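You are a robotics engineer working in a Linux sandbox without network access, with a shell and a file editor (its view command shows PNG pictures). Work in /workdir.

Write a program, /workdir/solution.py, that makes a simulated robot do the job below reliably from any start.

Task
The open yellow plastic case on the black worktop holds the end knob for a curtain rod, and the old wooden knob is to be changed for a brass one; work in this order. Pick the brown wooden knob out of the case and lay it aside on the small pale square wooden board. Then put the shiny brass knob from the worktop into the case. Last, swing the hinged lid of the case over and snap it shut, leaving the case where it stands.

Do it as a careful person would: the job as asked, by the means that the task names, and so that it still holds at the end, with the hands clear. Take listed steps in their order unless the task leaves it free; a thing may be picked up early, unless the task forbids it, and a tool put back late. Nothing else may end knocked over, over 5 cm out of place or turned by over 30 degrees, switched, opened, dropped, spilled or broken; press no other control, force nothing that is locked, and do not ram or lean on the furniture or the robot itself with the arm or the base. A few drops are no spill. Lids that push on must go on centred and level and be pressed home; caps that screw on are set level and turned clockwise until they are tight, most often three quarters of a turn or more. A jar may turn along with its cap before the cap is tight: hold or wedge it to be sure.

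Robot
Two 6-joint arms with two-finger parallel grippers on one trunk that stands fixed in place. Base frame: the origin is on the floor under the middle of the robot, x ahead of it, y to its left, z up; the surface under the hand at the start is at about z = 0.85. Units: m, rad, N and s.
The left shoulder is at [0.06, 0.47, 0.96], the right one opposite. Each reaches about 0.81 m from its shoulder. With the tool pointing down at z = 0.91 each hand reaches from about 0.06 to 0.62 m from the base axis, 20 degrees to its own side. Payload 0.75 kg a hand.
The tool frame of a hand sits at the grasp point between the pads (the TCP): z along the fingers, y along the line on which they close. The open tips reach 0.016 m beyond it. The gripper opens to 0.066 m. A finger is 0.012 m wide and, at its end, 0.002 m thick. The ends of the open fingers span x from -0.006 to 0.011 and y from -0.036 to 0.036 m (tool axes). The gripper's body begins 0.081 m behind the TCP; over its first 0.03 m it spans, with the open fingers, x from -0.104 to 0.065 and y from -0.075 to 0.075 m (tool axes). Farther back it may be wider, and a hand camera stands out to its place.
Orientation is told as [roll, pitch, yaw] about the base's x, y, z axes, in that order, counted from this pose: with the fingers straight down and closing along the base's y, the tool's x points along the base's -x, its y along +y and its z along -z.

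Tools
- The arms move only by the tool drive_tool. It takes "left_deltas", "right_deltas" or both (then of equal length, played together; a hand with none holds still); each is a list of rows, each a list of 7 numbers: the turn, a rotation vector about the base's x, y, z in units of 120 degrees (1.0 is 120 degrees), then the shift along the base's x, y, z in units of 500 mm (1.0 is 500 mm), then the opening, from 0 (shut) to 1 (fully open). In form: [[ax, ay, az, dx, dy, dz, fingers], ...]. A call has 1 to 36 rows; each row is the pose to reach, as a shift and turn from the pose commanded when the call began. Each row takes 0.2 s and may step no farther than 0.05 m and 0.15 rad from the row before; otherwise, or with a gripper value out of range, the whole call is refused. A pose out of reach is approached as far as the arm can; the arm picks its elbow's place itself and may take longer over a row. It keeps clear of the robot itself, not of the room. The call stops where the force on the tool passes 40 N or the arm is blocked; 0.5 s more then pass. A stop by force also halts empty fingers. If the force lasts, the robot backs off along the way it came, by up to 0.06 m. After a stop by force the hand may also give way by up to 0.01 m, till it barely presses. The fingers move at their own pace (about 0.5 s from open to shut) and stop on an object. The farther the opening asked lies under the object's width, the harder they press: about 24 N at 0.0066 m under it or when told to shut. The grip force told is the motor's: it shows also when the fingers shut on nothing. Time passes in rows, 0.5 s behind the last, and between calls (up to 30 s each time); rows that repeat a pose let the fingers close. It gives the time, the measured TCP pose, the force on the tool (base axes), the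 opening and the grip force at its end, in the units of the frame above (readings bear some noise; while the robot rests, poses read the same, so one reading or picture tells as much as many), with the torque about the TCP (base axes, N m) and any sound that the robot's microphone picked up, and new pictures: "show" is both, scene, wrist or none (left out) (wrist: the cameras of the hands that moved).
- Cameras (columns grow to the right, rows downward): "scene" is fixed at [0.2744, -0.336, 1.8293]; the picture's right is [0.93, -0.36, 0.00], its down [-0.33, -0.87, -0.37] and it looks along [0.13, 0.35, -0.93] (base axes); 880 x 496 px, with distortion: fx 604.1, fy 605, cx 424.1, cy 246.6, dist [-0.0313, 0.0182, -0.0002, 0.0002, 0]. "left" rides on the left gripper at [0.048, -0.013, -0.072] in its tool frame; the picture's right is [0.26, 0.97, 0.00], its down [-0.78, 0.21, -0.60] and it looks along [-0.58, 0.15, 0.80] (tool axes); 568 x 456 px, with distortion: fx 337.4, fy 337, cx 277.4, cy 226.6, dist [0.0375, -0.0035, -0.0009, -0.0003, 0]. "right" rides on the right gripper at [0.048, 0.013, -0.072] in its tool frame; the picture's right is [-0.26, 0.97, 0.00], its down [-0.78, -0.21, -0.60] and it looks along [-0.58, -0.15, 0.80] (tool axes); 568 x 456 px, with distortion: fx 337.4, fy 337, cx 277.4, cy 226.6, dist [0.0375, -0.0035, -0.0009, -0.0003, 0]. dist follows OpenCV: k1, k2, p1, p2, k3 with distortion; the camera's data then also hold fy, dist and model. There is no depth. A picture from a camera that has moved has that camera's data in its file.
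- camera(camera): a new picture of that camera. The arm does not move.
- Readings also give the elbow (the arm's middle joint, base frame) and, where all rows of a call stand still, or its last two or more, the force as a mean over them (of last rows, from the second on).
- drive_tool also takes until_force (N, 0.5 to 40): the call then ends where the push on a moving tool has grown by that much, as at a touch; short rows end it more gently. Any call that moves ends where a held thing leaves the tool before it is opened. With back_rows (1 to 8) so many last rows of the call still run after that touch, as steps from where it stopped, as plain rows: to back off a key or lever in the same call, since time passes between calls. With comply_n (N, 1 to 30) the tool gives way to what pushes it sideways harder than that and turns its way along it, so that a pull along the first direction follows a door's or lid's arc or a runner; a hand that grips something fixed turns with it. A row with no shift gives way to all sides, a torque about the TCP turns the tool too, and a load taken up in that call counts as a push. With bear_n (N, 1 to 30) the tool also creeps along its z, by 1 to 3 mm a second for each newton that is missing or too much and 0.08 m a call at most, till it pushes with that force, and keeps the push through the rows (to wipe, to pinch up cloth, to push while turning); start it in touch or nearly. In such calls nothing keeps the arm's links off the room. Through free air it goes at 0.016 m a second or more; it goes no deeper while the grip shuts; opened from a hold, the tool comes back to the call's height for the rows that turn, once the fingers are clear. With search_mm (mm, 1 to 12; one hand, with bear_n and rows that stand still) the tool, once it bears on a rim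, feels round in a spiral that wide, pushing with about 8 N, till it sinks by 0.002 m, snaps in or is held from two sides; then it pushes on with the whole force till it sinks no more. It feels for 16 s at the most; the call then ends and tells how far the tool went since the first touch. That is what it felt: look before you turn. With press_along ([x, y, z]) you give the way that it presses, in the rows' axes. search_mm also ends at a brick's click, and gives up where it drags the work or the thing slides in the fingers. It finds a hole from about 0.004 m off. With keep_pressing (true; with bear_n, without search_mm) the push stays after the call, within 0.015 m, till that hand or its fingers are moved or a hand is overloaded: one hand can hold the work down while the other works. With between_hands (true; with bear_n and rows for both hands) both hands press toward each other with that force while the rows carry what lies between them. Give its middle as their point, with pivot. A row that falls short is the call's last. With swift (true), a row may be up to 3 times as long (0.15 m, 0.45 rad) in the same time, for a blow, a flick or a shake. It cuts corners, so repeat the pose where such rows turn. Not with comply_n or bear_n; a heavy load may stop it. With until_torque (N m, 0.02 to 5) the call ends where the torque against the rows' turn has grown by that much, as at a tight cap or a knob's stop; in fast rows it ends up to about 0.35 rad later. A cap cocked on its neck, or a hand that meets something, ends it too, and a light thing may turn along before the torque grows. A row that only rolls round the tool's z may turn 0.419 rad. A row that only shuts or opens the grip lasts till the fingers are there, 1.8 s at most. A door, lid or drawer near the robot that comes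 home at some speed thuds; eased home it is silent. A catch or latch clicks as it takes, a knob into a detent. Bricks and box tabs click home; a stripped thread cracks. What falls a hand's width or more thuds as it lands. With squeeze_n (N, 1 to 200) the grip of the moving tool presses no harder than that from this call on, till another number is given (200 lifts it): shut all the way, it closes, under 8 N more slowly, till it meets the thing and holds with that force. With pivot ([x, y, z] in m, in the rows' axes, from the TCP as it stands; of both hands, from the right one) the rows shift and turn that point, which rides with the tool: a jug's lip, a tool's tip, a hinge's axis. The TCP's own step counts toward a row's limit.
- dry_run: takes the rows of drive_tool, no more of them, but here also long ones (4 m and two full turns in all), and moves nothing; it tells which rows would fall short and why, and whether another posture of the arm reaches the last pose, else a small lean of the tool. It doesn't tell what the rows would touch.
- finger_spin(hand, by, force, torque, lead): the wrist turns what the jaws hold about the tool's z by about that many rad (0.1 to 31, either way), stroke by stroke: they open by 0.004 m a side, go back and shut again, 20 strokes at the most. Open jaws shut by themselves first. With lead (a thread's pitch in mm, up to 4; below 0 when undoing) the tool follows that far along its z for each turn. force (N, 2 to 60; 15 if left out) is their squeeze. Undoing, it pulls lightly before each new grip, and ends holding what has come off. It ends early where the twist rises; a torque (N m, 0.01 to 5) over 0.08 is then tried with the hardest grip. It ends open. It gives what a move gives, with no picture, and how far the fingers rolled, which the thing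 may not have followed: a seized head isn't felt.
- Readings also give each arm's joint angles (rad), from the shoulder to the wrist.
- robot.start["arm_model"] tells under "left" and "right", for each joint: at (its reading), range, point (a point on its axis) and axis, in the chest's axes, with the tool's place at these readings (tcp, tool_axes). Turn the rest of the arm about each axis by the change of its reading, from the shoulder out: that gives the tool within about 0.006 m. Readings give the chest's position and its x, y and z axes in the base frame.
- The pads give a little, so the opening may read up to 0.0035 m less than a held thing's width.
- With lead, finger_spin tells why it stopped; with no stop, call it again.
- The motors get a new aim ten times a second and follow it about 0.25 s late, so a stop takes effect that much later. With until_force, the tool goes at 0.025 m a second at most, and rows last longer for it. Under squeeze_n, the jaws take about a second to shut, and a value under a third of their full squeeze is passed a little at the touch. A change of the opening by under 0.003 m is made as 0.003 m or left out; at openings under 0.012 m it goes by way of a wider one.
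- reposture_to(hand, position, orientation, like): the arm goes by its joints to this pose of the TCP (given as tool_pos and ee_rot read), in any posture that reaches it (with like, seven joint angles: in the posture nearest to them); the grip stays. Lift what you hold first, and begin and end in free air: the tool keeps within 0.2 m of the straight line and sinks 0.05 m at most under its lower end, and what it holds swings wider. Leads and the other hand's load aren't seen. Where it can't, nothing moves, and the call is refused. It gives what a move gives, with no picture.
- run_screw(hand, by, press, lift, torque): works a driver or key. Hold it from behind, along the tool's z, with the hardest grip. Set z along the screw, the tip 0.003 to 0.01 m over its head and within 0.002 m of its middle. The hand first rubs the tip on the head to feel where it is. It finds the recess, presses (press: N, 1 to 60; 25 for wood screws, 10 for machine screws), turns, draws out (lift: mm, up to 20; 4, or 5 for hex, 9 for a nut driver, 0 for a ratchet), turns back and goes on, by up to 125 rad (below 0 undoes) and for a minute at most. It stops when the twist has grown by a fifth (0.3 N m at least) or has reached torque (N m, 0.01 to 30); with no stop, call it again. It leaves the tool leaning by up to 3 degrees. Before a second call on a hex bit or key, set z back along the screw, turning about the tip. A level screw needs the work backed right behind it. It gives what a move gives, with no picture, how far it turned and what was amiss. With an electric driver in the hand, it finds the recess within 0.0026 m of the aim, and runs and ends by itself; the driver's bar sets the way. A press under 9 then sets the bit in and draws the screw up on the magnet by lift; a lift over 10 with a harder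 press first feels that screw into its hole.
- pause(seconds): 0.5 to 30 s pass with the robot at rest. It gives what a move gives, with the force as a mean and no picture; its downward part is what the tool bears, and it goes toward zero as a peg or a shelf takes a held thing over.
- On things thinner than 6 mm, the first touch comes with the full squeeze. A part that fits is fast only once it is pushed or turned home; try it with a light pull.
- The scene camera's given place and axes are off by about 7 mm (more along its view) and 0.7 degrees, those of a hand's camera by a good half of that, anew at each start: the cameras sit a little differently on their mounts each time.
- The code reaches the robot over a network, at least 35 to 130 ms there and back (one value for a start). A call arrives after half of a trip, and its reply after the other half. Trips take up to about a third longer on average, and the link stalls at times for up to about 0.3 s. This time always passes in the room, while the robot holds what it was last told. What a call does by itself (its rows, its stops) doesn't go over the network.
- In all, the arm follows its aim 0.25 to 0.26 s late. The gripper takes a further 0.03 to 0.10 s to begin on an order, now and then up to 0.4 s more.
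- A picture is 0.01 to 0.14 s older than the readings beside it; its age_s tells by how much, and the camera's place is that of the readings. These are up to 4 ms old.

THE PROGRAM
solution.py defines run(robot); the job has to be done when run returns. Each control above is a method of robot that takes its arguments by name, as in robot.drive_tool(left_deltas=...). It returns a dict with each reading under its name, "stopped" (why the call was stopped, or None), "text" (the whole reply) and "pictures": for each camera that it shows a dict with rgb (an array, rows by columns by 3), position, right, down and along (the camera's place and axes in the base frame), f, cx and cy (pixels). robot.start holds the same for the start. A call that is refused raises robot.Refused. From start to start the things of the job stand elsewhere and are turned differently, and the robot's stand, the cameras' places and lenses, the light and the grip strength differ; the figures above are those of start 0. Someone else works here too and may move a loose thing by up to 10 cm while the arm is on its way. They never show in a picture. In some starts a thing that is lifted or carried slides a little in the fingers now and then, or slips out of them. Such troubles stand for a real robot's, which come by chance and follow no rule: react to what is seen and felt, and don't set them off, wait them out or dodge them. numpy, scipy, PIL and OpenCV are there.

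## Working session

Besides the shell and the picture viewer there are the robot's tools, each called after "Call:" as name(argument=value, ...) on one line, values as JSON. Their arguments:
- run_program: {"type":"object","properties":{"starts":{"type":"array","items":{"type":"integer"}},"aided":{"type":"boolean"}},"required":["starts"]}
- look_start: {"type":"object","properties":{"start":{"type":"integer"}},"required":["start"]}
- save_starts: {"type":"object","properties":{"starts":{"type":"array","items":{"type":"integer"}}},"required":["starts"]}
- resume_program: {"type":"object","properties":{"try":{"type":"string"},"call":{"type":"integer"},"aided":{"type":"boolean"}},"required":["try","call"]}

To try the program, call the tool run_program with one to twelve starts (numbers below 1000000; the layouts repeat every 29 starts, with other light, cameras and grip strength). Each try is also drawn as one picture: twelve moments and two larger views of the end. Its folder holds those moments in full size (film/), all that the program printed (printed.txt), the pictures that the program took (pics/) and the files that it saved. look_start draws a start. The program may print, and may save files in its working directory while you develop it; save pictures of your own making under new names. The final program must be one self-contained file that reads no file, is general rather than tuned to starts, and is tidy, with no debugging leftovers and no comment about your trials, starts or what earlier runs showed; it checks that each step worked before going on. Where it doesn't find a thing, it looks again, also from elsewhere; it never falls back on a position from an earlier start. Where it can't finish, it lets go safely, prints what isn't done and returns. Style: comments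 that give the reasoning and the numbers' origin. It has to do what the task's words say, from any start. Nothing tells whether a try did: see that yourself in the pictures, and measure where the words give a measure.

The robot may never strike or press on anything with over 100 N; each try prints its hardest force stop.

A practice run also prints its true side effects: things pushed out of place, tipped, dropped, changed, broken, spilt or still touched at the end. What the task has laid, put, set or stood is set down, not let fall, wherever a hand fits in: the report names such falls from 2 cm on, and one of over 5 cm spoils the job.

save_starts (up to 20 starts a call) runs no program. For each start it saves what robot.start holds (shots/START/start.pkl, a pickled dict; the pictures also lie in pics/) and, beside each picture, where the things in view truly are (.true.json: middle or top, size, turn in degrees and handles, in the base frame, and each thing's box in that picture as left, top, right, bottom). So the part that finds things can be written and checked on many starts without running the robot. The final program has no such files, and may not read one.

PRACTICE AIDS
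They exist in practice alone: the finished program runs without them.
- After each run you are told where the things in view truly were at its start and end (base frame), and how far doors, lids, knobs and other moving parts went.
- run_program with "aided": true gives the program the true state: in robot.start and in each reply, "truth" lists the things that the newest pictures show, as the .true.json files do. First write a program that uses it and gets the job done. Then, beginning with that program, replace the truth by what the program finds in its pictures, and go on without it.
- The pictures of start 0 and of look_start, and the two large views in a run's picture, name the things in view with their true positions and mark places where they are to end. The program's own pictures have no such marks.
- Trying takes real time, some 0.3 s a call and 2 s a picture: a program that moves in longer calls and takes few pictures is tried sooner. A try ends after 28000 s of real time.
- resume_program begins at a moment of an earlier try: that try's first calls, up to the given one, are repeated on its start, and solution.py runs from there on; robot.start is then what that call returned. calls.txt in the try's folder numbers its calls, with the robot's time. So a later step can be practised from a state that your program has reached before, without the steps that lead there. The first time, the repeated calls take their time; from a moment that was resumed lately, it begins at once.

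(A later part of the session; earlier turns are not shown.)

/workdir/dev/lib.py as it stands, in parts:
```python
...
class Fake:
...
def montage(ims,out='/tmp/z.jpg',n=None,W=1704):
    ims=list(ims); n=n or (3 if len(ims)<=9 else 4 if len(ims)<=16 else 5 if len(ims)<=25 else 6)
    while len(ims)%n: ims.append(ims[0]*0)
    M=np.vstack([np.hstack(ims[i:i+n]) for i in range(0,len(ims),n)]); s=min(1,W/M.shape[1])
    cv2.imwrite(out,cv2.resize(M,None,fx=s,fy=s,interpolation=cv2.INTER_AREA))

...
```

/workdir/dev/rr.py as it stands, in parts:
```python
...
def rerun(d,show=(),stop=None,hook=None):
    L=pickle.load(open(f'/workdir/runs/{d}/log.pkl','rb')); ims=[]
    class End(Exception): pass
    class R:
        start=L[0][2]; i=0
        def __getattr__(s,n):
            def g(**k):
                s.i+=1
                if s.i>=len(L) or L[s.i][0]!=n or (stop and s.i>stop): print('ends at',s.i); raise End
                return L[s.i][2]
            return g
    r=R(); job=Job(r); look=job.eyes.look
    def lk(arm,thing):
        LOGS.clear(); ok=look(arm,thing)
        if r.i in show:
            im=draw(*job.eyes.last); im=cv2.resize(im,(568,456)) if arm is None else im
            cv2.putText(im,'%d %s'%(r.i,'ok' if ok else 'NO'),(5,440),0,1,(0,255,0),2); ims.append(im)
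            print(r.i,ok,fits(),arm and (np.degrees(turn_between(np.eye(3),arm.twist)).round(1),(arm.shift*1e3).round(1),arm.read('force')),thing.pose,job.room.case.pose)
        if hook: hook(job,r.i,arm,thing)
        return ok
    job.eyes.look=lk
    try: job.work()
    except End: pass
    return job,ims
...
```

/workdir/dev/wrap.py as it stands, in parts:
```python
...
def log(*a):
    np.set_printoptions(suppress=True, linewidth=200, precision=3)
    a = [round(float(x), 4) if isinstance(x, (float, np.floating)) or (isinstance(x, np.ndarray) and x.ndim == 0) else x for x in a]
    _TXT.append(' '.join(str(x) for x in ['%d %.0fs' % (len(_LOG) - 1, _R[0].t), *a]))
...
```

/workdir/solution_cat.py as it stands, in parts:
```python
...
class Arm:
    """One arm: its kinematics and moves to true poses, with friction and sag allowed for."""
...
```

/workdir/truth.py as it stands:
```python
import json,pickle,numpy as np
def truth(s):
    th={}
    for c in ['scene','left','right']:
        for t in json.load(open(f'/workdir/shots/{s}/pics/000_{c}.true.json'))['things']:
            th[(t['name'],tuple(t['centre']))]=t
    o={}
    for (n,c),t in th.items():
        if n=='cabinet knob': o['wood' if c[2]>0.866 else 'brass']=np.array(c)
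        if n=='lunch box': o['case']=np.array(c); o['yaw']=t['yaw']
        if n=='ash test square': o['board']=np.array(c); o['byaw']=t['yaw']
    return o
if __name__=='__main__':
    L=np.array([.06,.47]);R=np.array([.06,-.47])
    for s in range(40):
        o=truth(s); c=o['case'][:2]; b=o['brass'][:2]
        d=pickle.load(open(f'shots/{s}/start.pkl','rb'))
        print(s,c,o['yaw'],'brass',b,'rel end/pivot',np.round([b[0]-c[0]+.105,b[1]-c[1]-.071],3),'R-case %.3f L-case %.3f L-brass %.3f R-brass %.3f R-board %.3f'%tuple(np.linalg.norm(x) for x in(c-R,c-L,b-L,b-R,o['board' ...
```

View /tmp/z.jpg

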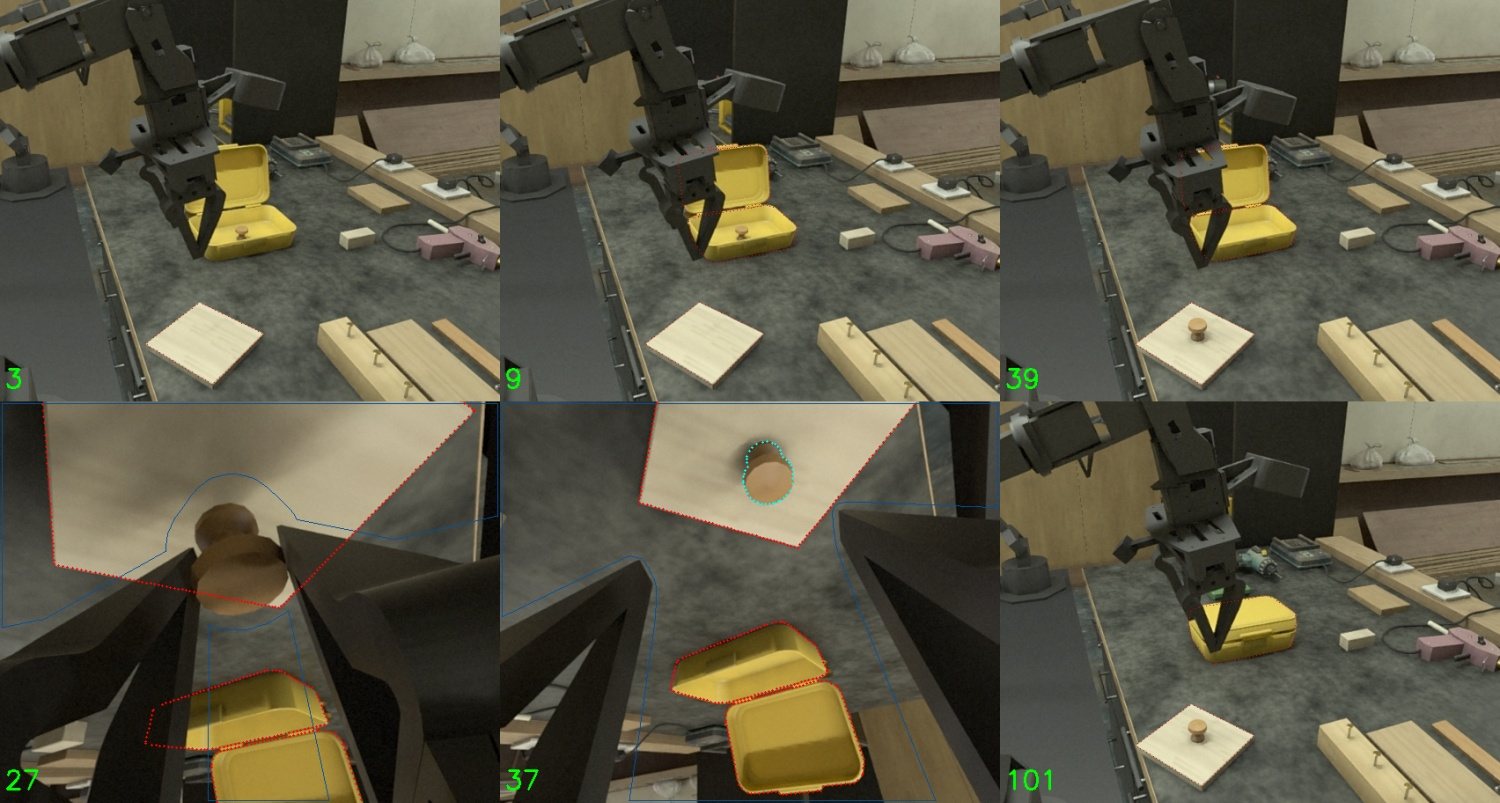

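```bash
cd /workdir/dev; cat > td.py <<'EOF'
import pickle,sys,re,numpy as np,glob
for d in sorted(sum([glob.glob('/workdir/runs/'+a+'*') for a in sys.argv[1:]],[])):
    L=pickle.load(open(d+'/log.pkl','rb')); prev=None; s=''
    for l in open(d+'/log.txt'):
        w=l.split()
        if w[2]=='down':
            i=int(w[0]); side='left' if 'left_deltas' in L[i][1] else 'right'
            if prev!=i-1:
                if s: print(s)
                W=[L[j][2].get(side+'_width') for j in range(i-4,i)]; s='%s %d %s w %s:'%(d[-12:],i,side[0],' '.join('%.1f'%(x*1e3) for x in W if x))
            s+=' | %.0f a%.0f w%.1f f%.0f'%(float(w[3])*1e3,float(w[4])*1e3,L[i][2][side+'_width']*1e3,L[i][2][side+'_force'][2]); prev=i
    print(s)
EOF
python3 td.py 012 013 014
```

```text
s/012_start2 28 r w 28.1 28.1: | 4 a3 w28.1 f16 | 4 a6 w28.1 f19
s/012_start2 61 r w 27.8 27.8: | 4 a1 w27.8 f6 | -0 a0 w27.8 f7 | -1 a3 w27.8 f9 | -2 a7 w27.8 f13
/013_start29 22 r w 28.0 28.0: | 4 a0 w28.0 f9 | 4 a4 w28.0 f13 | 3 a8 w28.0 f18
/013_start29 48 l w 28.0 28.0: | 2 a0 w28.0 f5 | 0 a3 w28.0 f8 | -0 a6 w28.0 f12
/013_start29 72 r w 28.4 28.4: | 2 a0 w28.4 f5 | -0 a2 w28.4 f8 | -0 a5 w28.4 f9
/013_start41 23 r w 27.5 27.5: | 5 a4 w27.5 f16 | 5 a7 w27.5 f22
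/013_start41 49 l w 26.2 26.2: | 2 a0 w26.2 f6 | -2 a0 w26.2 f6 | -6 a0 w26.2 f6 | -10 a0 w26.2 f6 | -11 a3 w26.2 f10 | -12 a6 w26.2 f14
/013_start41 78 r w 27.8 27.8: | 3 a2 w27.8 f6 | 1 a4 w27.8 f9
/013_start49 30 r w 28.5 28.5: | 2 a0 w28.5 f7 | 2 a4 w28.5 f10 | 1 a8 w28.5 f15
/013_start49 55 l w 28.1 28.1: | 3 a0 w28.1 f5 | 1 a3 w28.1 f11 | 1 a6 w28.1 f14
/013_start49 79 r w 26.2 26.2: | 2 a0 w26.2 f6 | -2 a0 w26.2 f6 | -6 a0 w26.2 f8 | -6 a4 w26.2 f9 | -6 a7 w25.8 f13
/013_start57 24 l w 28.2 28.2: | 2 a2 w28.2 f6 | 2 a6 w28.2 f9
/013_start57 46 r w 28.1 28.1: | 3 a0 w28.1 f6 | 0 a2 w28.1 f12 | 0 a6 w28.1 f18
/013_start57 78 l w 28.6 28.6: | 6 a4 w28.6 f8 | 6 a8 w28.6 f11 | 6 a12 w28.6 f12
/013_start57 102 l w 27.4 27.4: | 3 a2 w27.4 f5 | -1 a0 w27.4 f4 | -2 a3 w27.4 f7 | -2 a7 w27.4 f10
/013_start75 26 r w 28.0 28.0: | 3 a3 w28.0 f16 | 3 a6 w28.0 f23
/013_start75 53 l w 28.3 28.3: | 3 a0 w28.3 f6 | -0 a0 w28.3 f6 | -1 a4 w28.3 f9 | -1 a8 w28.3 f12
/013_start75 79 r w 28.0 28.0: | 4 a0 w28.0 f5 | -0 a0 w28.0 f6 | -2 a3 w28.0 f7 | -3 a6 w28.0 f10
014_start104 29 r w 27.8 27.8: | 2 a0 w27.0 f9 | -3 a0 w27.0 f8 | -5 a1 w26.4 f11 | -8 a3 w25.5 f15 | -9 a6 w25.2 f26
014_start104 62 l w 28.4 28.4: | 0 a0 w28.4 f6 | 0 a4 w28.4 f9
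014_start104 86 r w 28.1 28.1: | 4 a2 w28.1 f6 | 0 a0 w28.1 f9 | 0 a4 w28.1 f11
/014_start86 22 r w 28.1 28.1: | 3 a1 w28.1 f8 | 3 a5 w28.1 f14
/014_start86 54 l w 26.0 26.0: | 2 a0 w26.0 f5 | -0 a2 w26.0 f7 | -1 a6 w26.0 f11
/014_start86 100 l w 27.9 27.9: | 2 a0 w27.9 f5 | 0 a2 w27.9 f9 | 0 a6 w27.9 f11
```

```bash
cd /workdir/dev; python3 - <<'EOF'
from lib import *
ims=[]
for d,a,b in('013_start41',40,58),('013_start49',69,86),('014_start104',20,27):
    L=pickle.load(open(f'/workdir/runs/{d}/log.pkl','rb')); s=d
    for i in range(a,b+1):
        n,k,o=L[i]
        if n=='camera':
            im=(255*(o['pictures'][k['camera']]['rgb'][:300,100:470,::-1]/255.)**.7).astype(np.uint8); cv2.putText(im,d[-3:]+' %d'%i,(5,290),0,1,(0,255,0),2); ims.append(im)
        else:
            side='left' if 'left_deltas' in k else 'right'; s+=' %d:%.1f'%(i,o[side+'_width']*1e3)
    print(s)
montage(ims,n=4,W=1400)
EOF
```

```text
013_start41 40:65.9 42:27.5 43:27.5 44:27.5 46:26.2 48:26.2 49:26.2 50:26.2 51:26.2 52:26.2 53:26.2 54:26.2 55:25.9 56:65.9 57:65.9
013_start49 69:66.1 71:27.7 72:27.7 73:27.7 74:27.4 76:26.2 78:26.2 79:26.2 80:26.2 81:26.2 82:26.2 83:25.8 84:25.8 85:65.7 86:65.7
014_start104 21:27.8 22:27.8 23:27.8 24:27.8 26:27.8
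```

View /tmp/z.jpg

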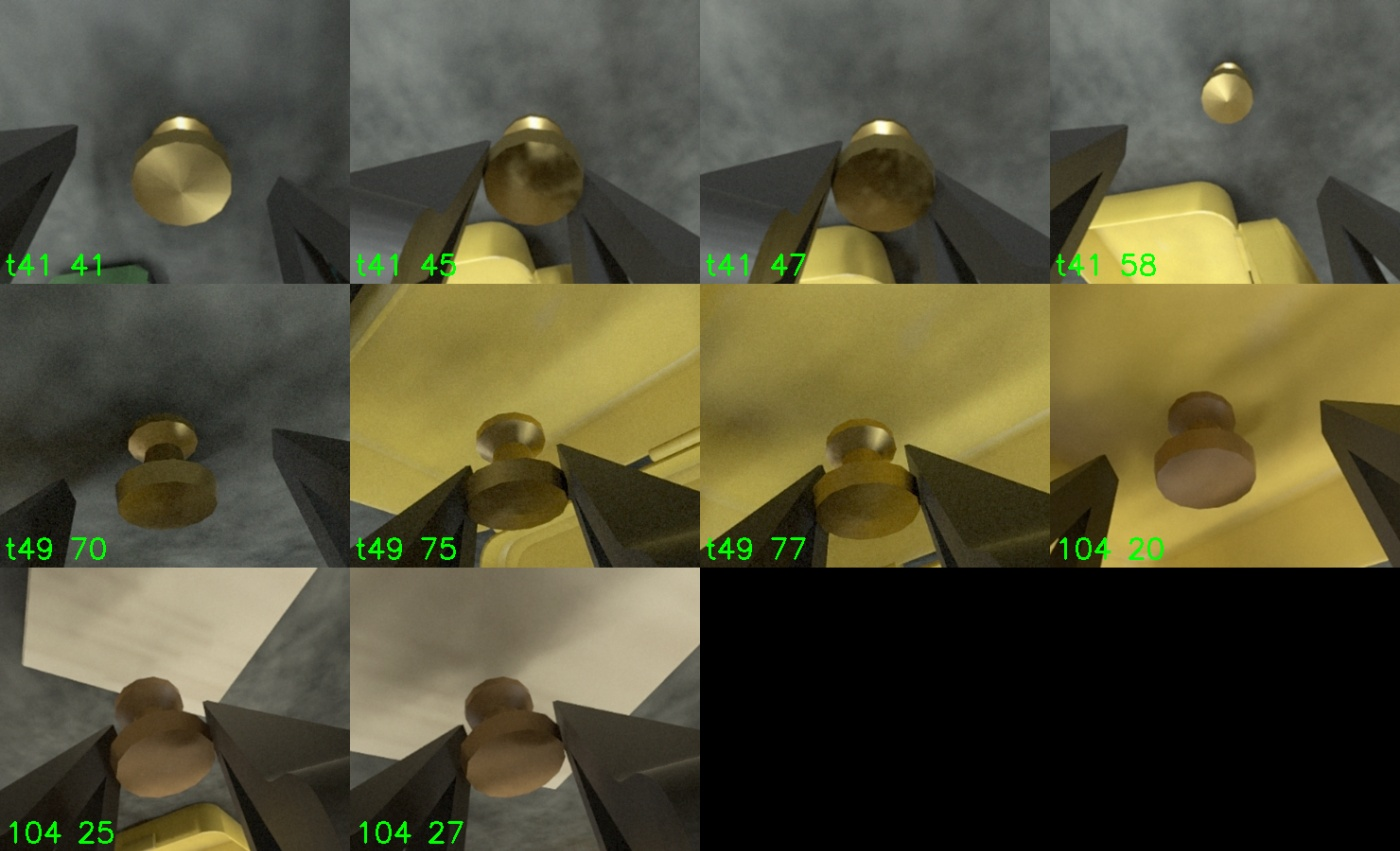

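```bash
cd /workdir/dev; python3 - <<'EOF'
from lib import *
import os
S=[]
for n in sorted(int(d) for d in os.listdir('/workdir/shots') if d.isdigit()):
    s=Fake(n).start; p=s['pictures']['scene']; S.append((n,*np.round(p['position'],2),round(p['f'])))
for s in sorted(S,key=lambda s:s[3])[::3]: print(s)
a=Arm(Fake(0),'right'); print(a.shoulder,a.upper_arm,a.forearm,a.hand_length,a.limits)
EOF
```

```text
(173, np.float64(0.3), np.float64(-0.79), np.float64(1.33), 540)
(46, np.float64(0.38), np.float64(-0.84), np.float64(1.43), 475)
(225, np.float64(0.63), np.float64(0.08), np.float64(1.77), 660)
(34, np.float64(0.66), np.float64(0.01), np.float64(1.79), 660)
(10, np.float64(0.63), np.float64(0.0), np.float64(1.81), 660)
(65, np.float64(0.21), np.float64(-0.13), np.float64(1.81), 457)
(1, np.float64(0.69), np.float64(0.0), np.float64(1.82), 660)
(26, np.float64(0.62), np.float64(-0.23), np.float64(1.82), 660)
(208, np.float64(0.54), np.float64(0.01), np.float64(1.82), 660)
(25, np.float64(0.56), np.float64(-0.14), np.float64(1.83), 640)
(200, np.float64(0.59), np.float64(-0.24), np.float64(1.83), 660)
(16, np.float64(0.47), np.float64(-0.09), np.float64(1.84), 660)
(43, np.float64(0.4), np.float64(-0.36), np.float64(1.84), 546)
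(203, np.float64(0.6), np.float64(-0.23), np.float64(1.84), 660)
(9, np.float64(0.3), np.float64(-0.38), np.float64(1.85), 557)
(28, np.float64(0.29), np.float64(-0.1), np.float64(1.85), 460)
(212, np.float64(0.54), np.float64(-0.3), np.float64(1.85), 553)
(223, np.float64(0.7), np.float64(-0.14), np.float64(1.85), 660)
(209, np.float64(0.6), np.float64(0.07), np.float64(1.86), 660)
(211, np.float64(0.66), np.float64(-0.09), np.float64(1.87), 660)
(37, np.float64(0.67), np.float64(0.0), np.float64(1.88), 653)
(8, np.float64(0.4), np.float64(-0.11), np.float64(1.91), 578)
(215, np.float64(0.42), np.float64(-0.08), np.float64(1.93), 567)
(218, np.float64(0.01), np.float64(-0.33), np.float64(2.12), 660)
(30, np.float64(0.76), np.float64(-0.01), np.float64(2.16), 660)
(201, np.float64(0.72), np.float64(-0.34), np.float64(2.18), 660)
(221, np.float64(0.6), np.float64(-0.11), np.float64(2.19), 660)
[ 0.06 -0.47  0.96] 0.3058517614793154 0.3000308984088138 0.19981303761266428 [[-3.054  3.054]
 [-1.815  1.222]
 [ 0.035  3.107]
 [-3.054  3.054]
 [-1.833  2.199]
 [-3.054  3.054]]
```

```bash
cd /workdir; ls; ls dev; wc -l src/*.py; cat mk.sh; cat src/10_head.py src/20_arm.py
```

```text
dev
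dump.py
mk.sh
mont.py
pics
runs
shots
solution.py
solution_cat.py
src
start0
truth.py
base.py
c1.py
calls.py
cstat.py
ds.py
e1.py
e2.py
e3.py
eyes_truth.py
fing.pkl
fing.py
fit0.py
fm.py
k1.py
kin0.py
knobfit.py
lg.py
lib.py
mlog.py
mpic.py
ov.py
p1.py
rp.py
rr.py
sub.py
td.py
tk.py
tk1.py
vis0.py
vs.py
vs2.py
vs3.py
vsum.py
wrap.py
   53 src/10_head.py
  165 src/20_arm.py
  175 src/30_things.py
  463 src/40_vision.py
  277 src/50_plan.py
  355 src/60_job.py
 1488 total
#!/bin/bash
# mk.sh truth|dev|final
cd /workdir
case $1 in
truth) cat src/10_head.py src/20_arm.py src/30_things.py dev/eyes_truth.py src/50_plan.py src/60_job.py dev/wrap.py > solution.py;;
dev) cat src/*.py dev/wrap.py > solution.py;;
final) cat src/*.py | grep -v '^ *log(' > solution.py;;
esac
python3 -c "import ast;ast.parse(open('solution.py').read())"
"""Change the knob in the yellow case and snap its lid shut.

The fixed camera tells roughly where things are. Each hand camera is first calibrated on the
outline of its own fingers; after that, fitting the known shapes of the case, the board and
the knobs to a picture tells where the hand truly is among them, which the joint readings
tell only to some millimetres and degrees. Grasps are chosen by reach and by the room that
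the whole hand has beside the case and its lid.
"""
from collections import Counter, namedtuple
from functools import lru_cache
from itertools import product

import cv2
import numpy as np
from scipy.linalg import block_diag
from scipy.spatial import ConvexHull
from scipy.spatial.transform import Rotation

ORIGIN, UP = np.zeros(3), np.array([0.0, 0.0, 1.0])
TABLE = 0.85            # height of the worktop, as given


class GiveUp(Exception):
    """A step cannot be finished; the text tells which."""


def unit(v):
    return v / np.linalg.norm(v, axis=-1, keepdims=True)


def turn(vector):
    return Rotation.from_rotvec(vector).as_matrix()


def turn_between(a, b):
    """The rotation vector, in base axes, that takes orientation a to b."""
    return Rotation.from_matrix(b @ a.T).as_rotvec()


def squared_up(matrix):
    """The nearest true rotation to axes that were rounded for printing."""
    u, _, v = np.linalg.svd(matrix)
    return u @ v


FINGERS_DOWN = np.diag([-1.0, 1.0, -1.0])


def attitude(heading, tilt, roll=0.0):
    """Tool axes with the fingers leaning by `tilt` toward `heading`, and by `roll` sideways."""
    return Rotation.from_euler("yxz", [-tilt, roll, heading]).as_matrix() @ FINGERS_DOWN


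# ------------------------------------------------------------------------------ the arms

JOINTS = [0, 1, 3, 4, 5, 6]         # the third entry of the readings is no joint on this arm
# How far each joint trails its command by friction (rad): half the step that a reversal
# of the command needs before the joint moves again.
FRICTION = np.array([0.0025, 0.017, 0.0065, 0.0035, 0.004, 0.001])
FULL_OPENING = 0.066
ROW_SHIFT, ROW_TURN, MOST_ROWS = 0.048, 0.145, 36       # just inside drive_tool's limits
# The left hand's camera in the tool frame: its place, and its right, down and along.
CAMERA_PLACE = np.array([0.0484, -0.0128, -0.0719])
CAMERA_AXES = squared_up(np.array([[0.256, 0.9667, 0.0], [-0.7758, 0.2054, -0.5966],
                                   [-0.5767, 0.1527, 0.8025]]).T)


def camera_mount(side):
    """Place and axes of a hand's camera as designed; the right is the left's mirror image."""
    mirror = np.diag([1.0, 1.0 if side == "left" else -1.0, 1.0])
    return mirror @ CAMERA_PLACE, mirror @ CAMERA_AXES * [mirror[1, 1], 1, 1]


class Arm:
    """One arm: its kinematics and moves to true poses, with friction and sag allowed for."""

    def __init__(self, robot, side):
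        self.robot, self.side = robot, side
        model = robot.start["arm_model"][side]
        chest = np.array(robot.start["chest position"])
        self.zero = np.array(model["at"])[JOINTS]
        self.limits = np.array(model["range"])[JOINTS]
        self.points = np.array(model["point"])[JOINTS] + chest
        self.axes = unit(np.array(model["axis"])[JOINTS])
        self.tcp = np.array(model["tcp"]) + chest
        self.tool = squared_up(np.array(model["tool_axes"]).T)
        self.shoulder, elbow, wrist = self.points[[1, 2, 4]]
        self.upper_arm = np.linalg.norm(elbow - self.shoulder)
        self.forearm = np.linalg.norm(wrist - elbow)
        self.hand_length = np.linalg.norm(self.tcp - wrist)
        self.reading = robot.start
        self.aim = self.read_pose()         # the pose last commanded
        self.sag = np.zeros(6)              # command minus reading, friction apart
        self.slack = np.zeros(6)            # -1..1: the way that each joint last moved
        self.shift = np.zeros(3)            # true pose minus reading, as last seen
        self.twist = np.eye(3)
        self.opening = FULL_OPENING
        self.heard_click = False

    def read(self, name):
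        return np.array(self.reading[f"{self.side}_{name}"])

    def read_pose(self):
        axes = Rotation.from_euler("xyz", self.read("ee_rot")).as_matrix() @ FINGERS_DOWN
        return self.read("tool_pos"), axes

    def pose(self):
        """The best estimate of the true pose of the TCP."""
        p, axes = self.read_pose()
        return p + self.shift, self.twist @ axes

    def holds(self):
        """Whether the fingers are shut on something; a knob's neck is 12 mm thick."""
        return self.opening == 0 and self.read("width") > 0.007

    def joints(self):
        return self.read("joint angles")[JOINTS]

    def forward(self, q):
        """TCP, tool axes and Jacobian at the joint angles q."""
        spin, offset = np.eye(3), np.zeros(3)
        axes, points = [], []
        steps = turn(self.axes * (q - self.zero)[:, None])
        for axis, point, step in zip(self.axes, self.points, steps):
            axes.append(spin @ axis)
            points.append(spin @ point + offset)
            offset = offset + spin @ (point - step @ point)
            spin = spin @ step
        p, axes = spin @ self.tcp + offset, np.array(axes)
        return p, spin @ self.tool, np.r_[np.cross(axes, p - np.array(points)).T, axes.T]

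    def inverse(self, p, axes, q):
        """Joint angles near q for a pose; damped, so that a straight joint does no harm."""
        for _ in range(20):
            at, facing, jacobian = self.forward(q)
            miss = np.r_[p - at, turn_between(facing, axes)]
            if np.abs(miss).max() < 2e-4:
                break
            step = np.linalg.solve(jacobian.T @ jacobian + 2e-4 * np.eye(6), jacobian.T @ miss)
            q = q + np.clip(step, -0.3, 0.3)
        return q

    def trailing(self, q, slack):
        """Command minus pose (shift, turn) that friction asks for at q."""
        return self.forward(q)[2] @ (slack * FRICTION)

    def commands(self, waypoints, step):
        """Poses to command, row by row, so that the tool truly runs through the waypoints."""
        p, axes = self.read_pose()
        q, slack, poses = self.inverse(p, axes, self.joints()), self.slack, []
        for goal, facing in waypoints:
            goal, facing = goal - self.shift, self.twist.T @ facing
            swing = turn_between(axes, facing)
            n = int(max(np.linalg.norm(goal - p) / step, np.linalg.norm(swing) / (3.5 * step))) + 1
            for part in np.arange(1, n + 1) / n:
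                at, way = p + part * (goal - p), turn(part * swing) @ axes
                q, before = self.inverse(at, way, q), q
                # A joint that has to move by 4 mrad is taken across its whole dead band.
                slack = np.clip(slack + (q - before) / 0.002, -1, 1)
                lead = self.sag + self.trailing(q, slack)
                poses.append((at + lead[:3], turn(lead[3:]) @ way))
            p, axes = goal, facing
        return poses, slack

    def play(self, poses):
        """Send commanded poses as rows, in as many calls as they need."""
        rows, (p, axes) = [], self.aim
        for goal, facing in poses:
            swing = turn_between(axes, facing)
            n = int(max(np.linalg.norm(goal - p) / ROW_SHIFT, np.linalg.norm(swing) / ROW_TURN)) + 1
            rows += [(p + i / n * (goal - p), turn(i / n * swing) @ axes) for i in range(1, n + 1)]
            p, axes = goal, facing
        for first in range(0, len(rows), MOST_ROWS):
            batch, (p, axes) = rows[first:first + MOST_ROWS], self.aim
            deltas = [[*(turn_between(axes, facing) / np.radians(120)), *((goal - p) / 0.5),
                       self.opening / FULL_OPENING] for goal, facing in batch]
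            self.reading = self.robot.drive_tool(**{f"{self.side}_deltas": deltas})
            self.aim = batch[-1]
            self.heard_click |= "click" in str(self.reading.get("heard"))
            if self.reading["stopped"] or "out of reach" in self.reading["text"]:
                return self.start_afresh()
        return True

    def start_afresh(self):
        """After a move that failed, the robot holds the pose it has, not the one commanded."""
        self.aim, self.sag, self.slack = self.read_pose(), np.zeros(6), np.zeros(6)
        return False

    def move(self, *waypoints, step=0.03, free=True):
        """Go through true poses at `step` metres a row; False if stopped or not arrived.

        After a `free` move, one that touches nothing, what is left of the error is sag.
        """
        poses, self.slack = self.commands(waypoints, step)
        if not self.play(poses + poses[-1:]):
            # At full stretch the last few millimetres may be missing, which does no harm.
            miss = np.linalg.norm(self.pose()[0] - waypoints[-1][0])
            return not self.reading["stopped"] and miss < 0.012
        if free:
            p, axes = self.read_pose()
            lead = np.r_[self.aim[0] - p, turn_between(axes, self.aim[1])]
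            sag = lead - self.trailing(self.joints(), self.slack)
            # Sag changes by up to 15 mm and a few degrees from one posture to another.
            if np.linalg.norm(sag[:3] - self.sag[:3]) > 0.035 or np.linalg.norm(sag[3:] - self.sag[3:]) > 0.2:
                return self.start_afresh()
            self.sag = sag
        return True

    def nudge(self, shift):
        """Shift the command alone, whatever the hand does."""
        return self.play([(self.aim[0] + shift, self.aim[1])] * 2)

    def set_fingers(self, opening):
        """Open or shut in place; four rows (0.8 s) outlast the fingers' 0.5 s of travel."""
        self.opening = opening
        return self.play([self.aim] * 4)
```

```bash
cd /workdir; cat src/60_job.py
```

```text
# ------------------------------------------------------------------------------- the job

class Stopped(Exception):
    """A move ended early: the hand met something or fell short, or its load slipped out."""


class Job:
    def __init__(self, robot):
        self.arms = [Arm(robot, "left"), Arm(robot, "right")]
        self.room = Room()
        self.eyes = Eyes(robot, self.room, self.arms)

    # --- moving about

    def move(self, arm, *poses, **options):
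        if not arm.move(*poses, **options):
            raise Stopped(arm.reading["stopped"] or "the hand did not get there")

    def back_off(self, arm, distance, **options):
        p, axes = arm.pose()
        self.move(arm, (p - distance * axes[:, 2], axes), **options)

    def travel(self, arm, pose, load=None):
        """Go to a pose by a free way, the other hand out of it; False if there is none."""
        cost, way = route(arm, self.room, arm.pose(), pose, load)
        if cost == np.inf:
            return False
        for other in self.arms:
            if other is not arm:
                self.park(other)
        for waypoint in way:
            self.move(arm, waypoint, step=0.03 if load is None else 0.02)
        return True

    def travel_to_best(self, options, opening):
        """Of (cost, arm, pose), go to the cheapest that has a free way; returns arm and axes."""
        for cost, arm, pose in sorted(options, key=cost_of)[:12]:
            arm.opening = opening
            if cost < np.inf and self.travel(arm, pose):
                log('best', arm.side, cost, pose[0], pose[1][:, 2])
                return arm, pose[1]
        return None, None

    def park(self, arm):
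        """Draw a hand up in front of its shoulder, where it hides least from the fixed camera."""
        pose = np.r_[arm.shoulder[:2] + [0.19, 0.0], TABLE + 0.28], attitude(0.0, 0.15)
        if np.linalg.norm(arm.pose()[0] - pose[0]) > 0.05:
            for waypoint in route(arm, self.room, arm.pose(), pose)[1]:
                arm.move(waypoint)

    def let_go(self, arm):
        """Set down what the hand still holds, open it and draw it up along the fingers."""
        if arm.holds():
            self.touch_down(arm, TABLE + self.room.floor_at(arm.pose()[0]) + Knob.HEAD, OPENINGS[-1])
        p, axes = arm.pose()
        rise = max(TABLE + 0.11 - p[2], 0.0)
        arm.move((p - min(rise / -axes[2, 2], STAND_OFF) * axes[:, 2], axes), step=0.015)
        arm.set_fingers(FULL_OPENING)

    # --- looking

    def find(self, thing, near=None):
        """Look for a thing: from where a hand is, with the fixed camera, then from all over.

        Returns the arm whose camera saw it, or None for the fixed camera.
        """
        if near is not None and self.eyes.look(near, thing):
            return near
        for arm in self.arms:
            self.park(arm)
        return None if self.eyes.look(None, thing) else self.search(thing)

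    def search(self, thing):
        """Point a hand at one place after another until it sees the thing; returns its arm."""
        for spot in self.hiding_places(thing):
            arm = self.point_at(spot + UP * 0.02, thing)
            if arm is not None and self.eyes.look(arm, thing):
                return arm
        raise GiveUp(f"the {thing.name} is nowhere to be seen")

    def hiding_places(self, thing):
        """Where it was, in the case, behind the lid, and the rest of the worktop in reach."""
        spots = [] if thing.pose is None else [thing.to_world(ORIGIN)]
        if self.room.case.pose is not None:
            inside, behind = [ORIGIN], [[-0.06, 0.125, 0.0], [0.06, 0.125, 0.0]]
            spots += list(self.room.case.to_world(inside + behind if thing is self.room.wood else behind + inside))
        return spots + list(block([0.35, 0.55], [0.3, 0.1, -0.1, -0.3], [TABLE]))

    def point_at(self, spot, thing):
        """Bring a spot into a hand camera's clear view; returns that arm.

        At 0.22 m the hand clears the open lid, and 45 mm off its axis the spot lies in the
        upper part of the picture, where the fingers hide nothing.
        """
        options, steps = [], np.linspace(0.03, 0.25, 23)
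        for arm in self.arms:
            for bias, heading, slant in attitudes(arm, spot, LEVEL[:7]):
                axes = attitude(heading, *slant)
                tcp = (spot - axes @ [-0.045, 0.0, 0.22])[None]
                sight = spot + steps[:, None, None] * unit(tcp + axes @ CAMERA_PLACE - spot)
                cone = (self.room.clearance(sight, [thing]) / steps).min()      # rad free round it
                free = self.room.clearance(carried(hand_points(arm, FULL_OPENING), tcp, axes))[0]
                cost = (bias + strain(arm, self.room, tcp, axes)
                        + 10 * shortfall(cone, 0.5) + 20 * shortfall(free, 0.04))
                options.append((cost, arm, (tcp[0], axes)))
        return self.travel_to_best(options, FULL_OPENING)[0]

    # --- moving a knob

    def pick(self, knob, grip):
        """Close in on the knob, looking at every stage, and grip it; False if that must be redone."""
        arm, room = grip.arm, self.room
        allowed = present_cost(room, knob, grip) + 2.0
        was_lying, yaw = knob.lies(), knob.pose[2]
        arm.opening = FULL_OPENING
        if not self.travel(arm, grip_pose(room, knob, grip, STAND_OFF)):
            raise Stopped("there is no free way to it")
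        arm.opening = grip.opening
        for looks in range(10):
            seen = self.eyes.follow(arm, knob) if looks else self.eyes.look(arm, knob)
            p, axes = arm.pose()
            miss = axes.T @ (knob.head() - p) - HOLD
            log('pick', knob.name, seen, (miss * 1000).round(1), knob.pose, (arm.shift * 1000).round(1), np.degrees(turn_between(np.eye(3), arm.twist)).round(1))
            turned = knob.lies() != was_lying or was_lying and abs(np.sin(knob.pose[2] - yaw)) > 0.35
            if not seen or turned or present_cost(room, knob, grip) > allowed:
                break
            # The pads are 12 mm wide and the head's rim is 5 mm high. The arm's friction
            # allows no finer steps than these, so the limits ease if it keeps missing them.
            if np.abs(miss).max() < 0.0025 + 0.0005 * max(looks - 4, 0):
                arm.set_fingers(0.0)
                log('width', arm.read("width"))
                if arm.holds():
                    return True
                arm.set_fingers(grip.opening)
                break
            if np.linalg.norm(miss[:2]) > 0.008 + 0.15 * miss[2]:
                # Too far off line to go on: line up first, with the fingertips above the knob.
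                if miss[2] < 0.04:
                    self.back_off(arm, 0.05 - miss[2])
                back = max(miss[2], 0.055)
            else:
                back = next((stage for stage in (0.055, 0.02) if stage < miss[2] - 0.015), 0.0)
            self.move(arm, grip_pose(room, knob, grip, back), step=0.015 if back > 0.03 else 0.008)
        if miss[2] < STAND_OFF - 0.02:
            self.back_off(arm, min(STAND_OFF - miss[2], STAND_OFF), step=0.015)
        return False

    def carry(self, knob, take, put):
        """Bring the held knob over its place; returns the grip with which to set it down.

        If the place has moved or is not reached, the plan is made anew; as a last resort the
        knob goes back to where it came from.
        """
        arm, room = take.arm, self.room
        self.back_off(arm, LIFT, step=0.012)
        for tries in range(6):
            try:
                planned = grip_pose(room, knob, put, LIFT)
                if self.travel(arm, planned, knob):
                    target = room.case if put.place.on is knob else put.place.on
                    seen = self.eyes.look(arm, target) or self.eyes.look(None, target)
                    moved = np.linalg.norm(grip_pose(room, knob, put, LIFT)[0] - arm.pose()[0])
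                    log('over', target.name, seen, moved, target.pose, (arm.shift * 1000).round(1), np.degrees(turn_between(np.eye(3), arm.twist)).round(1))
                    if moved < 0.025 and present_cost(room, knob, put) < np.inf:
                        return put
            except Stopped:
                if not arm.holds():
                    raise
            places = [take.place._replace(cost=20.0)] + [put.place] * (tries < 3)
            puts = grips([arm], room, knob, places, [take.slant])
            put = cheapest_carry(room, knob, [take], puts, arm.pose())[2] or take
        raise Stopped("no way led to a place for it")

    def set_down(self, knob, put):
        """Lower the held knob on to its place, open the hand and draw it back."""
        arm, room = put.arm, self.room
        self.move(arm, grip_pose(room, knob, put, 0.03), step=0.012)
        self.eyes.look(arm, room.case if put.place.on is knob else put.place.on)
        log('low', (arm.shift * 1000).round(1), np.degrees(turn_between(np.eye(3), arm.twist)).round(1))
        head, (tcp, axes) = head_at(room, knob, put.place), grip_pose(room, knob, put)
        # The last stretch is straight down, so that every joint has taken up its friction.
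        self.move(arm, (tcp + UP * 0.016, axes), (tcp + UP * 0.006, axes), step=0.006, free=False)
        self.touch_down(arm, tcp[2], put.opening)
        knob.pose[[0, 1, 4]] = *head[:2], room.floor_at(head)
        self.back_off(arm, STAND_OFF, step=0.015)

    def touch_down(self, arm, expected, opening):
        """Lower the hand until the knob stands, at about the expected height, and release it.

        The force readings are mostly joint friction, but the soft arm stops at the lightest
        touch, so the touch shows as the hand no longer following its command. Friction alone
        can hold it up for 25 mm of command, so a halt far too high has to last that long.
        """
        height, ahead = arm.pose()[0][2], 0.0
        while height > expected - 0.015 and ahead < np.clip(1.5 * (height - expected), 0.004, 0.03):
            if not arm.nudge(-0.004 * UP):
                ahead = 0.0
                break
            height, before = arm.pose()[0][2], height
            ahead = 0.0 if before - height > 0.003 else ahead + 0.004 - (before - height)
            log('down', height - expected, ahead)
        # Opened while it still presses, the hand would spring forward and drag things along.
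        arm.nudge(ahead * UP)
        arm.set_fingers(opening)

    def rests_in(self, knob, goal):
        """Whether the whole knob is within the goal's edge."""
        return goal.inset(knob.head()) > Knob.RADIUS

    def bring(self, knob, goal):
        """Set a knob down in the case or on the board, and see that it stays there."""
        near, was_set_down, misses = None, False, 0
        for _ in range(14):
            try:
                near = self.find(knob, near)
                if was_set_down and self.rests_in(knob, goal):
                    return
                cost, take, put = plan_transfer(self.arms, self.room, knob, goal)
                if take is None:
                    # A close look from above may yet show it to lie otherwise.
                    misses += 1
                    if misses == 3:
                        raise GiveUp(f"no hand has the reach and the room to move the {knob.name}")
                    near = self.search(knob)
                    continue
                log('plan', knob.name, knob.pose, take.arm.side, cost, np.degrees([take.heading, *take.slant, put.heading]).round(), take.opening, put.opening, put.place.on.name, put.place.spot)
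                near, was_set_down = take.arm, False
                if self.pick(knob, take):
                    self.set_down(knob, self.carry(knob, take, put))
                    was_set_down = True
            except Stopped as why:
                print(f"Stopped while moving the {knob.name}: {why}")
                if near is not None and near.opening == 0:
                    knob.pose[:2] = near.pose()[0][:2]          # it is under the hand
                for arm in self.arms:
                    self.let_go(arm)
        raise GiveUp(f"the {knob.name} could not be brought to the {goal.name}")

    # --- the lid

    def on_lid(self, point, angle):
        """World position of a point given on the shut lid, with the lid open by `angle`."""
        return self.room.case.to_world(self.room.case.swung(np.array(point), angle))

    def swing_lid(self):
        """Push the lid over with the shut fingertips, following its arc for 55 degrees."""
        case = self.room.case
        angles = np.linspace(case.pose[3], max(case.pose[3] - np.radians(55), 0.1), 8)

        def arc(axes):
            # Three quarters of the way out from the hinge, and toward the near end for reach;
            # the way in starts 25 mm off the lid.
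            tips = [self.on_lid([-0.04, -0.037, case.TOP + 0.025], angles[0])]
            tips += [self.on_lid([-0.04, -0.037, case.TOP + 0.001], angle) for angle in angles]
            return np.array([tips[0] - 0.05 * axes[:, 2]] + tips) - axes @ FINGERTIP

        options = []
        for arm in self.arms:
            points = hand_points(arm, 0.0)
            for bias, heading, slant in attitudes(arm, case.to_world(ORIGIN)):
                axes = attitude(heading, *slant)
                tcps = arc(axes)
                hand = carried(points[points[:, 2] < -0.03], tcps, axes)
                free = min(case.lid_distance(part, angle).min()
                           for part, angle in zip(hand, np.r_[angles[:1], angles[:1], angles]))
                if free > 0.004:
                    cost = bias + strain(arm, self.room, tcps, axes) + 6 * shortfall(free, 0.025)
                    options.append((cost, arm, (tcps[0], axes)))
        arm, axes = self.travel_to_best(options, 0.0)
        if arm is None:
            raise GiveUp("no hand can get behind the lid")
        self.eyes.look(arm, case)
        tcps = arc(axes)
        self.move(arm, (tcps[1], axes), step=0.015)
        arm.move(*[(tcp, axes) for tcp in tcps[2:]], step=0.01, free=False)
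        case.pose[3] = angles[-1]
        self.back_off(arm, 0.04)

    def press_lid(self):
        """Press the lid home over its catch, until that is heard to take."""
        case = self.room.case
        # Behind the catch, where the lid is flat and the case's bottom is still underneath.
        point = [0.0, -0.045, case.TOP]
        options = []
        for arm in self.arms:
            tip = self.on_lid(point, case.pose[3])
            for bias, heading, slant in attitudes(arm, tip):
                axes = attitude(heading, *slant)
                tcps = tip - axes @ FINGERTIP + UP * np.array([[0.05], [0.0], [-0.06]])
                options.append((2 * bias + strain(arm, Room(), tcps, axes), arm, (tcps[0], axes)))
        arm, axes = self.travel_to_best(options, 0.0)
        if arm is None:
            raise GiveUp("no hand can reach the lid to press it")
        self.eyes.look(arm, case)
        arm.heard_click = False
        self.move(arm, (self.on_lid(point, case.pose[3]) - axes @ FINGERTIP + UP * 0.015, axes), step=0.015)
        tcp = self.on_lid(point, 0.0) - axes @ FINGERTIP
        # The arm yields 1 mm to about 0.35 N, so 0.09 m past the lid is the catch's 25 N and more.
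        for depth in np.arange(0.005, 0.1, 0.01):
            went_on = arm.move((tcp - UP * depth, axes), step=0.005, free=False)
            log('pressing', depth, ((arm.pose()[0] - tcp) * 1000).round(1), arm.read("force"), arm.reading.get("heard"))
            if arm.heard_click or not went_on:
                break
        self.move(arm, (tcp + UP * 0.06, axes), step=0.015)

    def shut_lid(self):
        case = self.room.case
        for arm in self.arms:
            arm.heard_click = False
        for _ in range(6):
            try:
                self.find(case)
                log('lid', case.pose[:3], np.degrees(case.pose[3]))
                # Unlatched, the lid rests on its catch 2.6 degrees open, which a picture
                # hardly shows; the click tells the difference.
                if any(arm.heard_click for arm in self.arms) and case.pose[3] < np.radians(10):
                    return
                if case.pose[3] > np.radians(15):
                    self.swing_lid()
                else:
                    self.press_lid()
            except Stopped as why:
                print(f"Stopped while shutting the lid: {why}")
                for arm in self.arms:
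                    self.let_go(arm)
        raise GiveUp("the lid was not heard to snap shut")

    # --- all of it

    def work(self):
        room = self.room
        self.find(room.case)
        self.find(room.board)
        self.bring(room.wood, room.board)
        self.bring(room.brass, room.case)
        self.shut_lid()
        # The wooden knob has lain in the open all this while.
        self.find(room.wood)
        if not self.rests_in(room.wood, room.board):
            self.bring(room.wood, room.board)

    def withdraw(self):
        for arm in self.arms:
            self.let_go(arm)
            self.park(arm)


def run(robot):
    job = Job(robot)
    try:
        job.work()
        print("Done: wooden knob on the board, brass knob in the case, lid snapped shut.")
    except (GiveUp, Stopped) as why:
        print("Not done:", why)
    job.withdraw()
```

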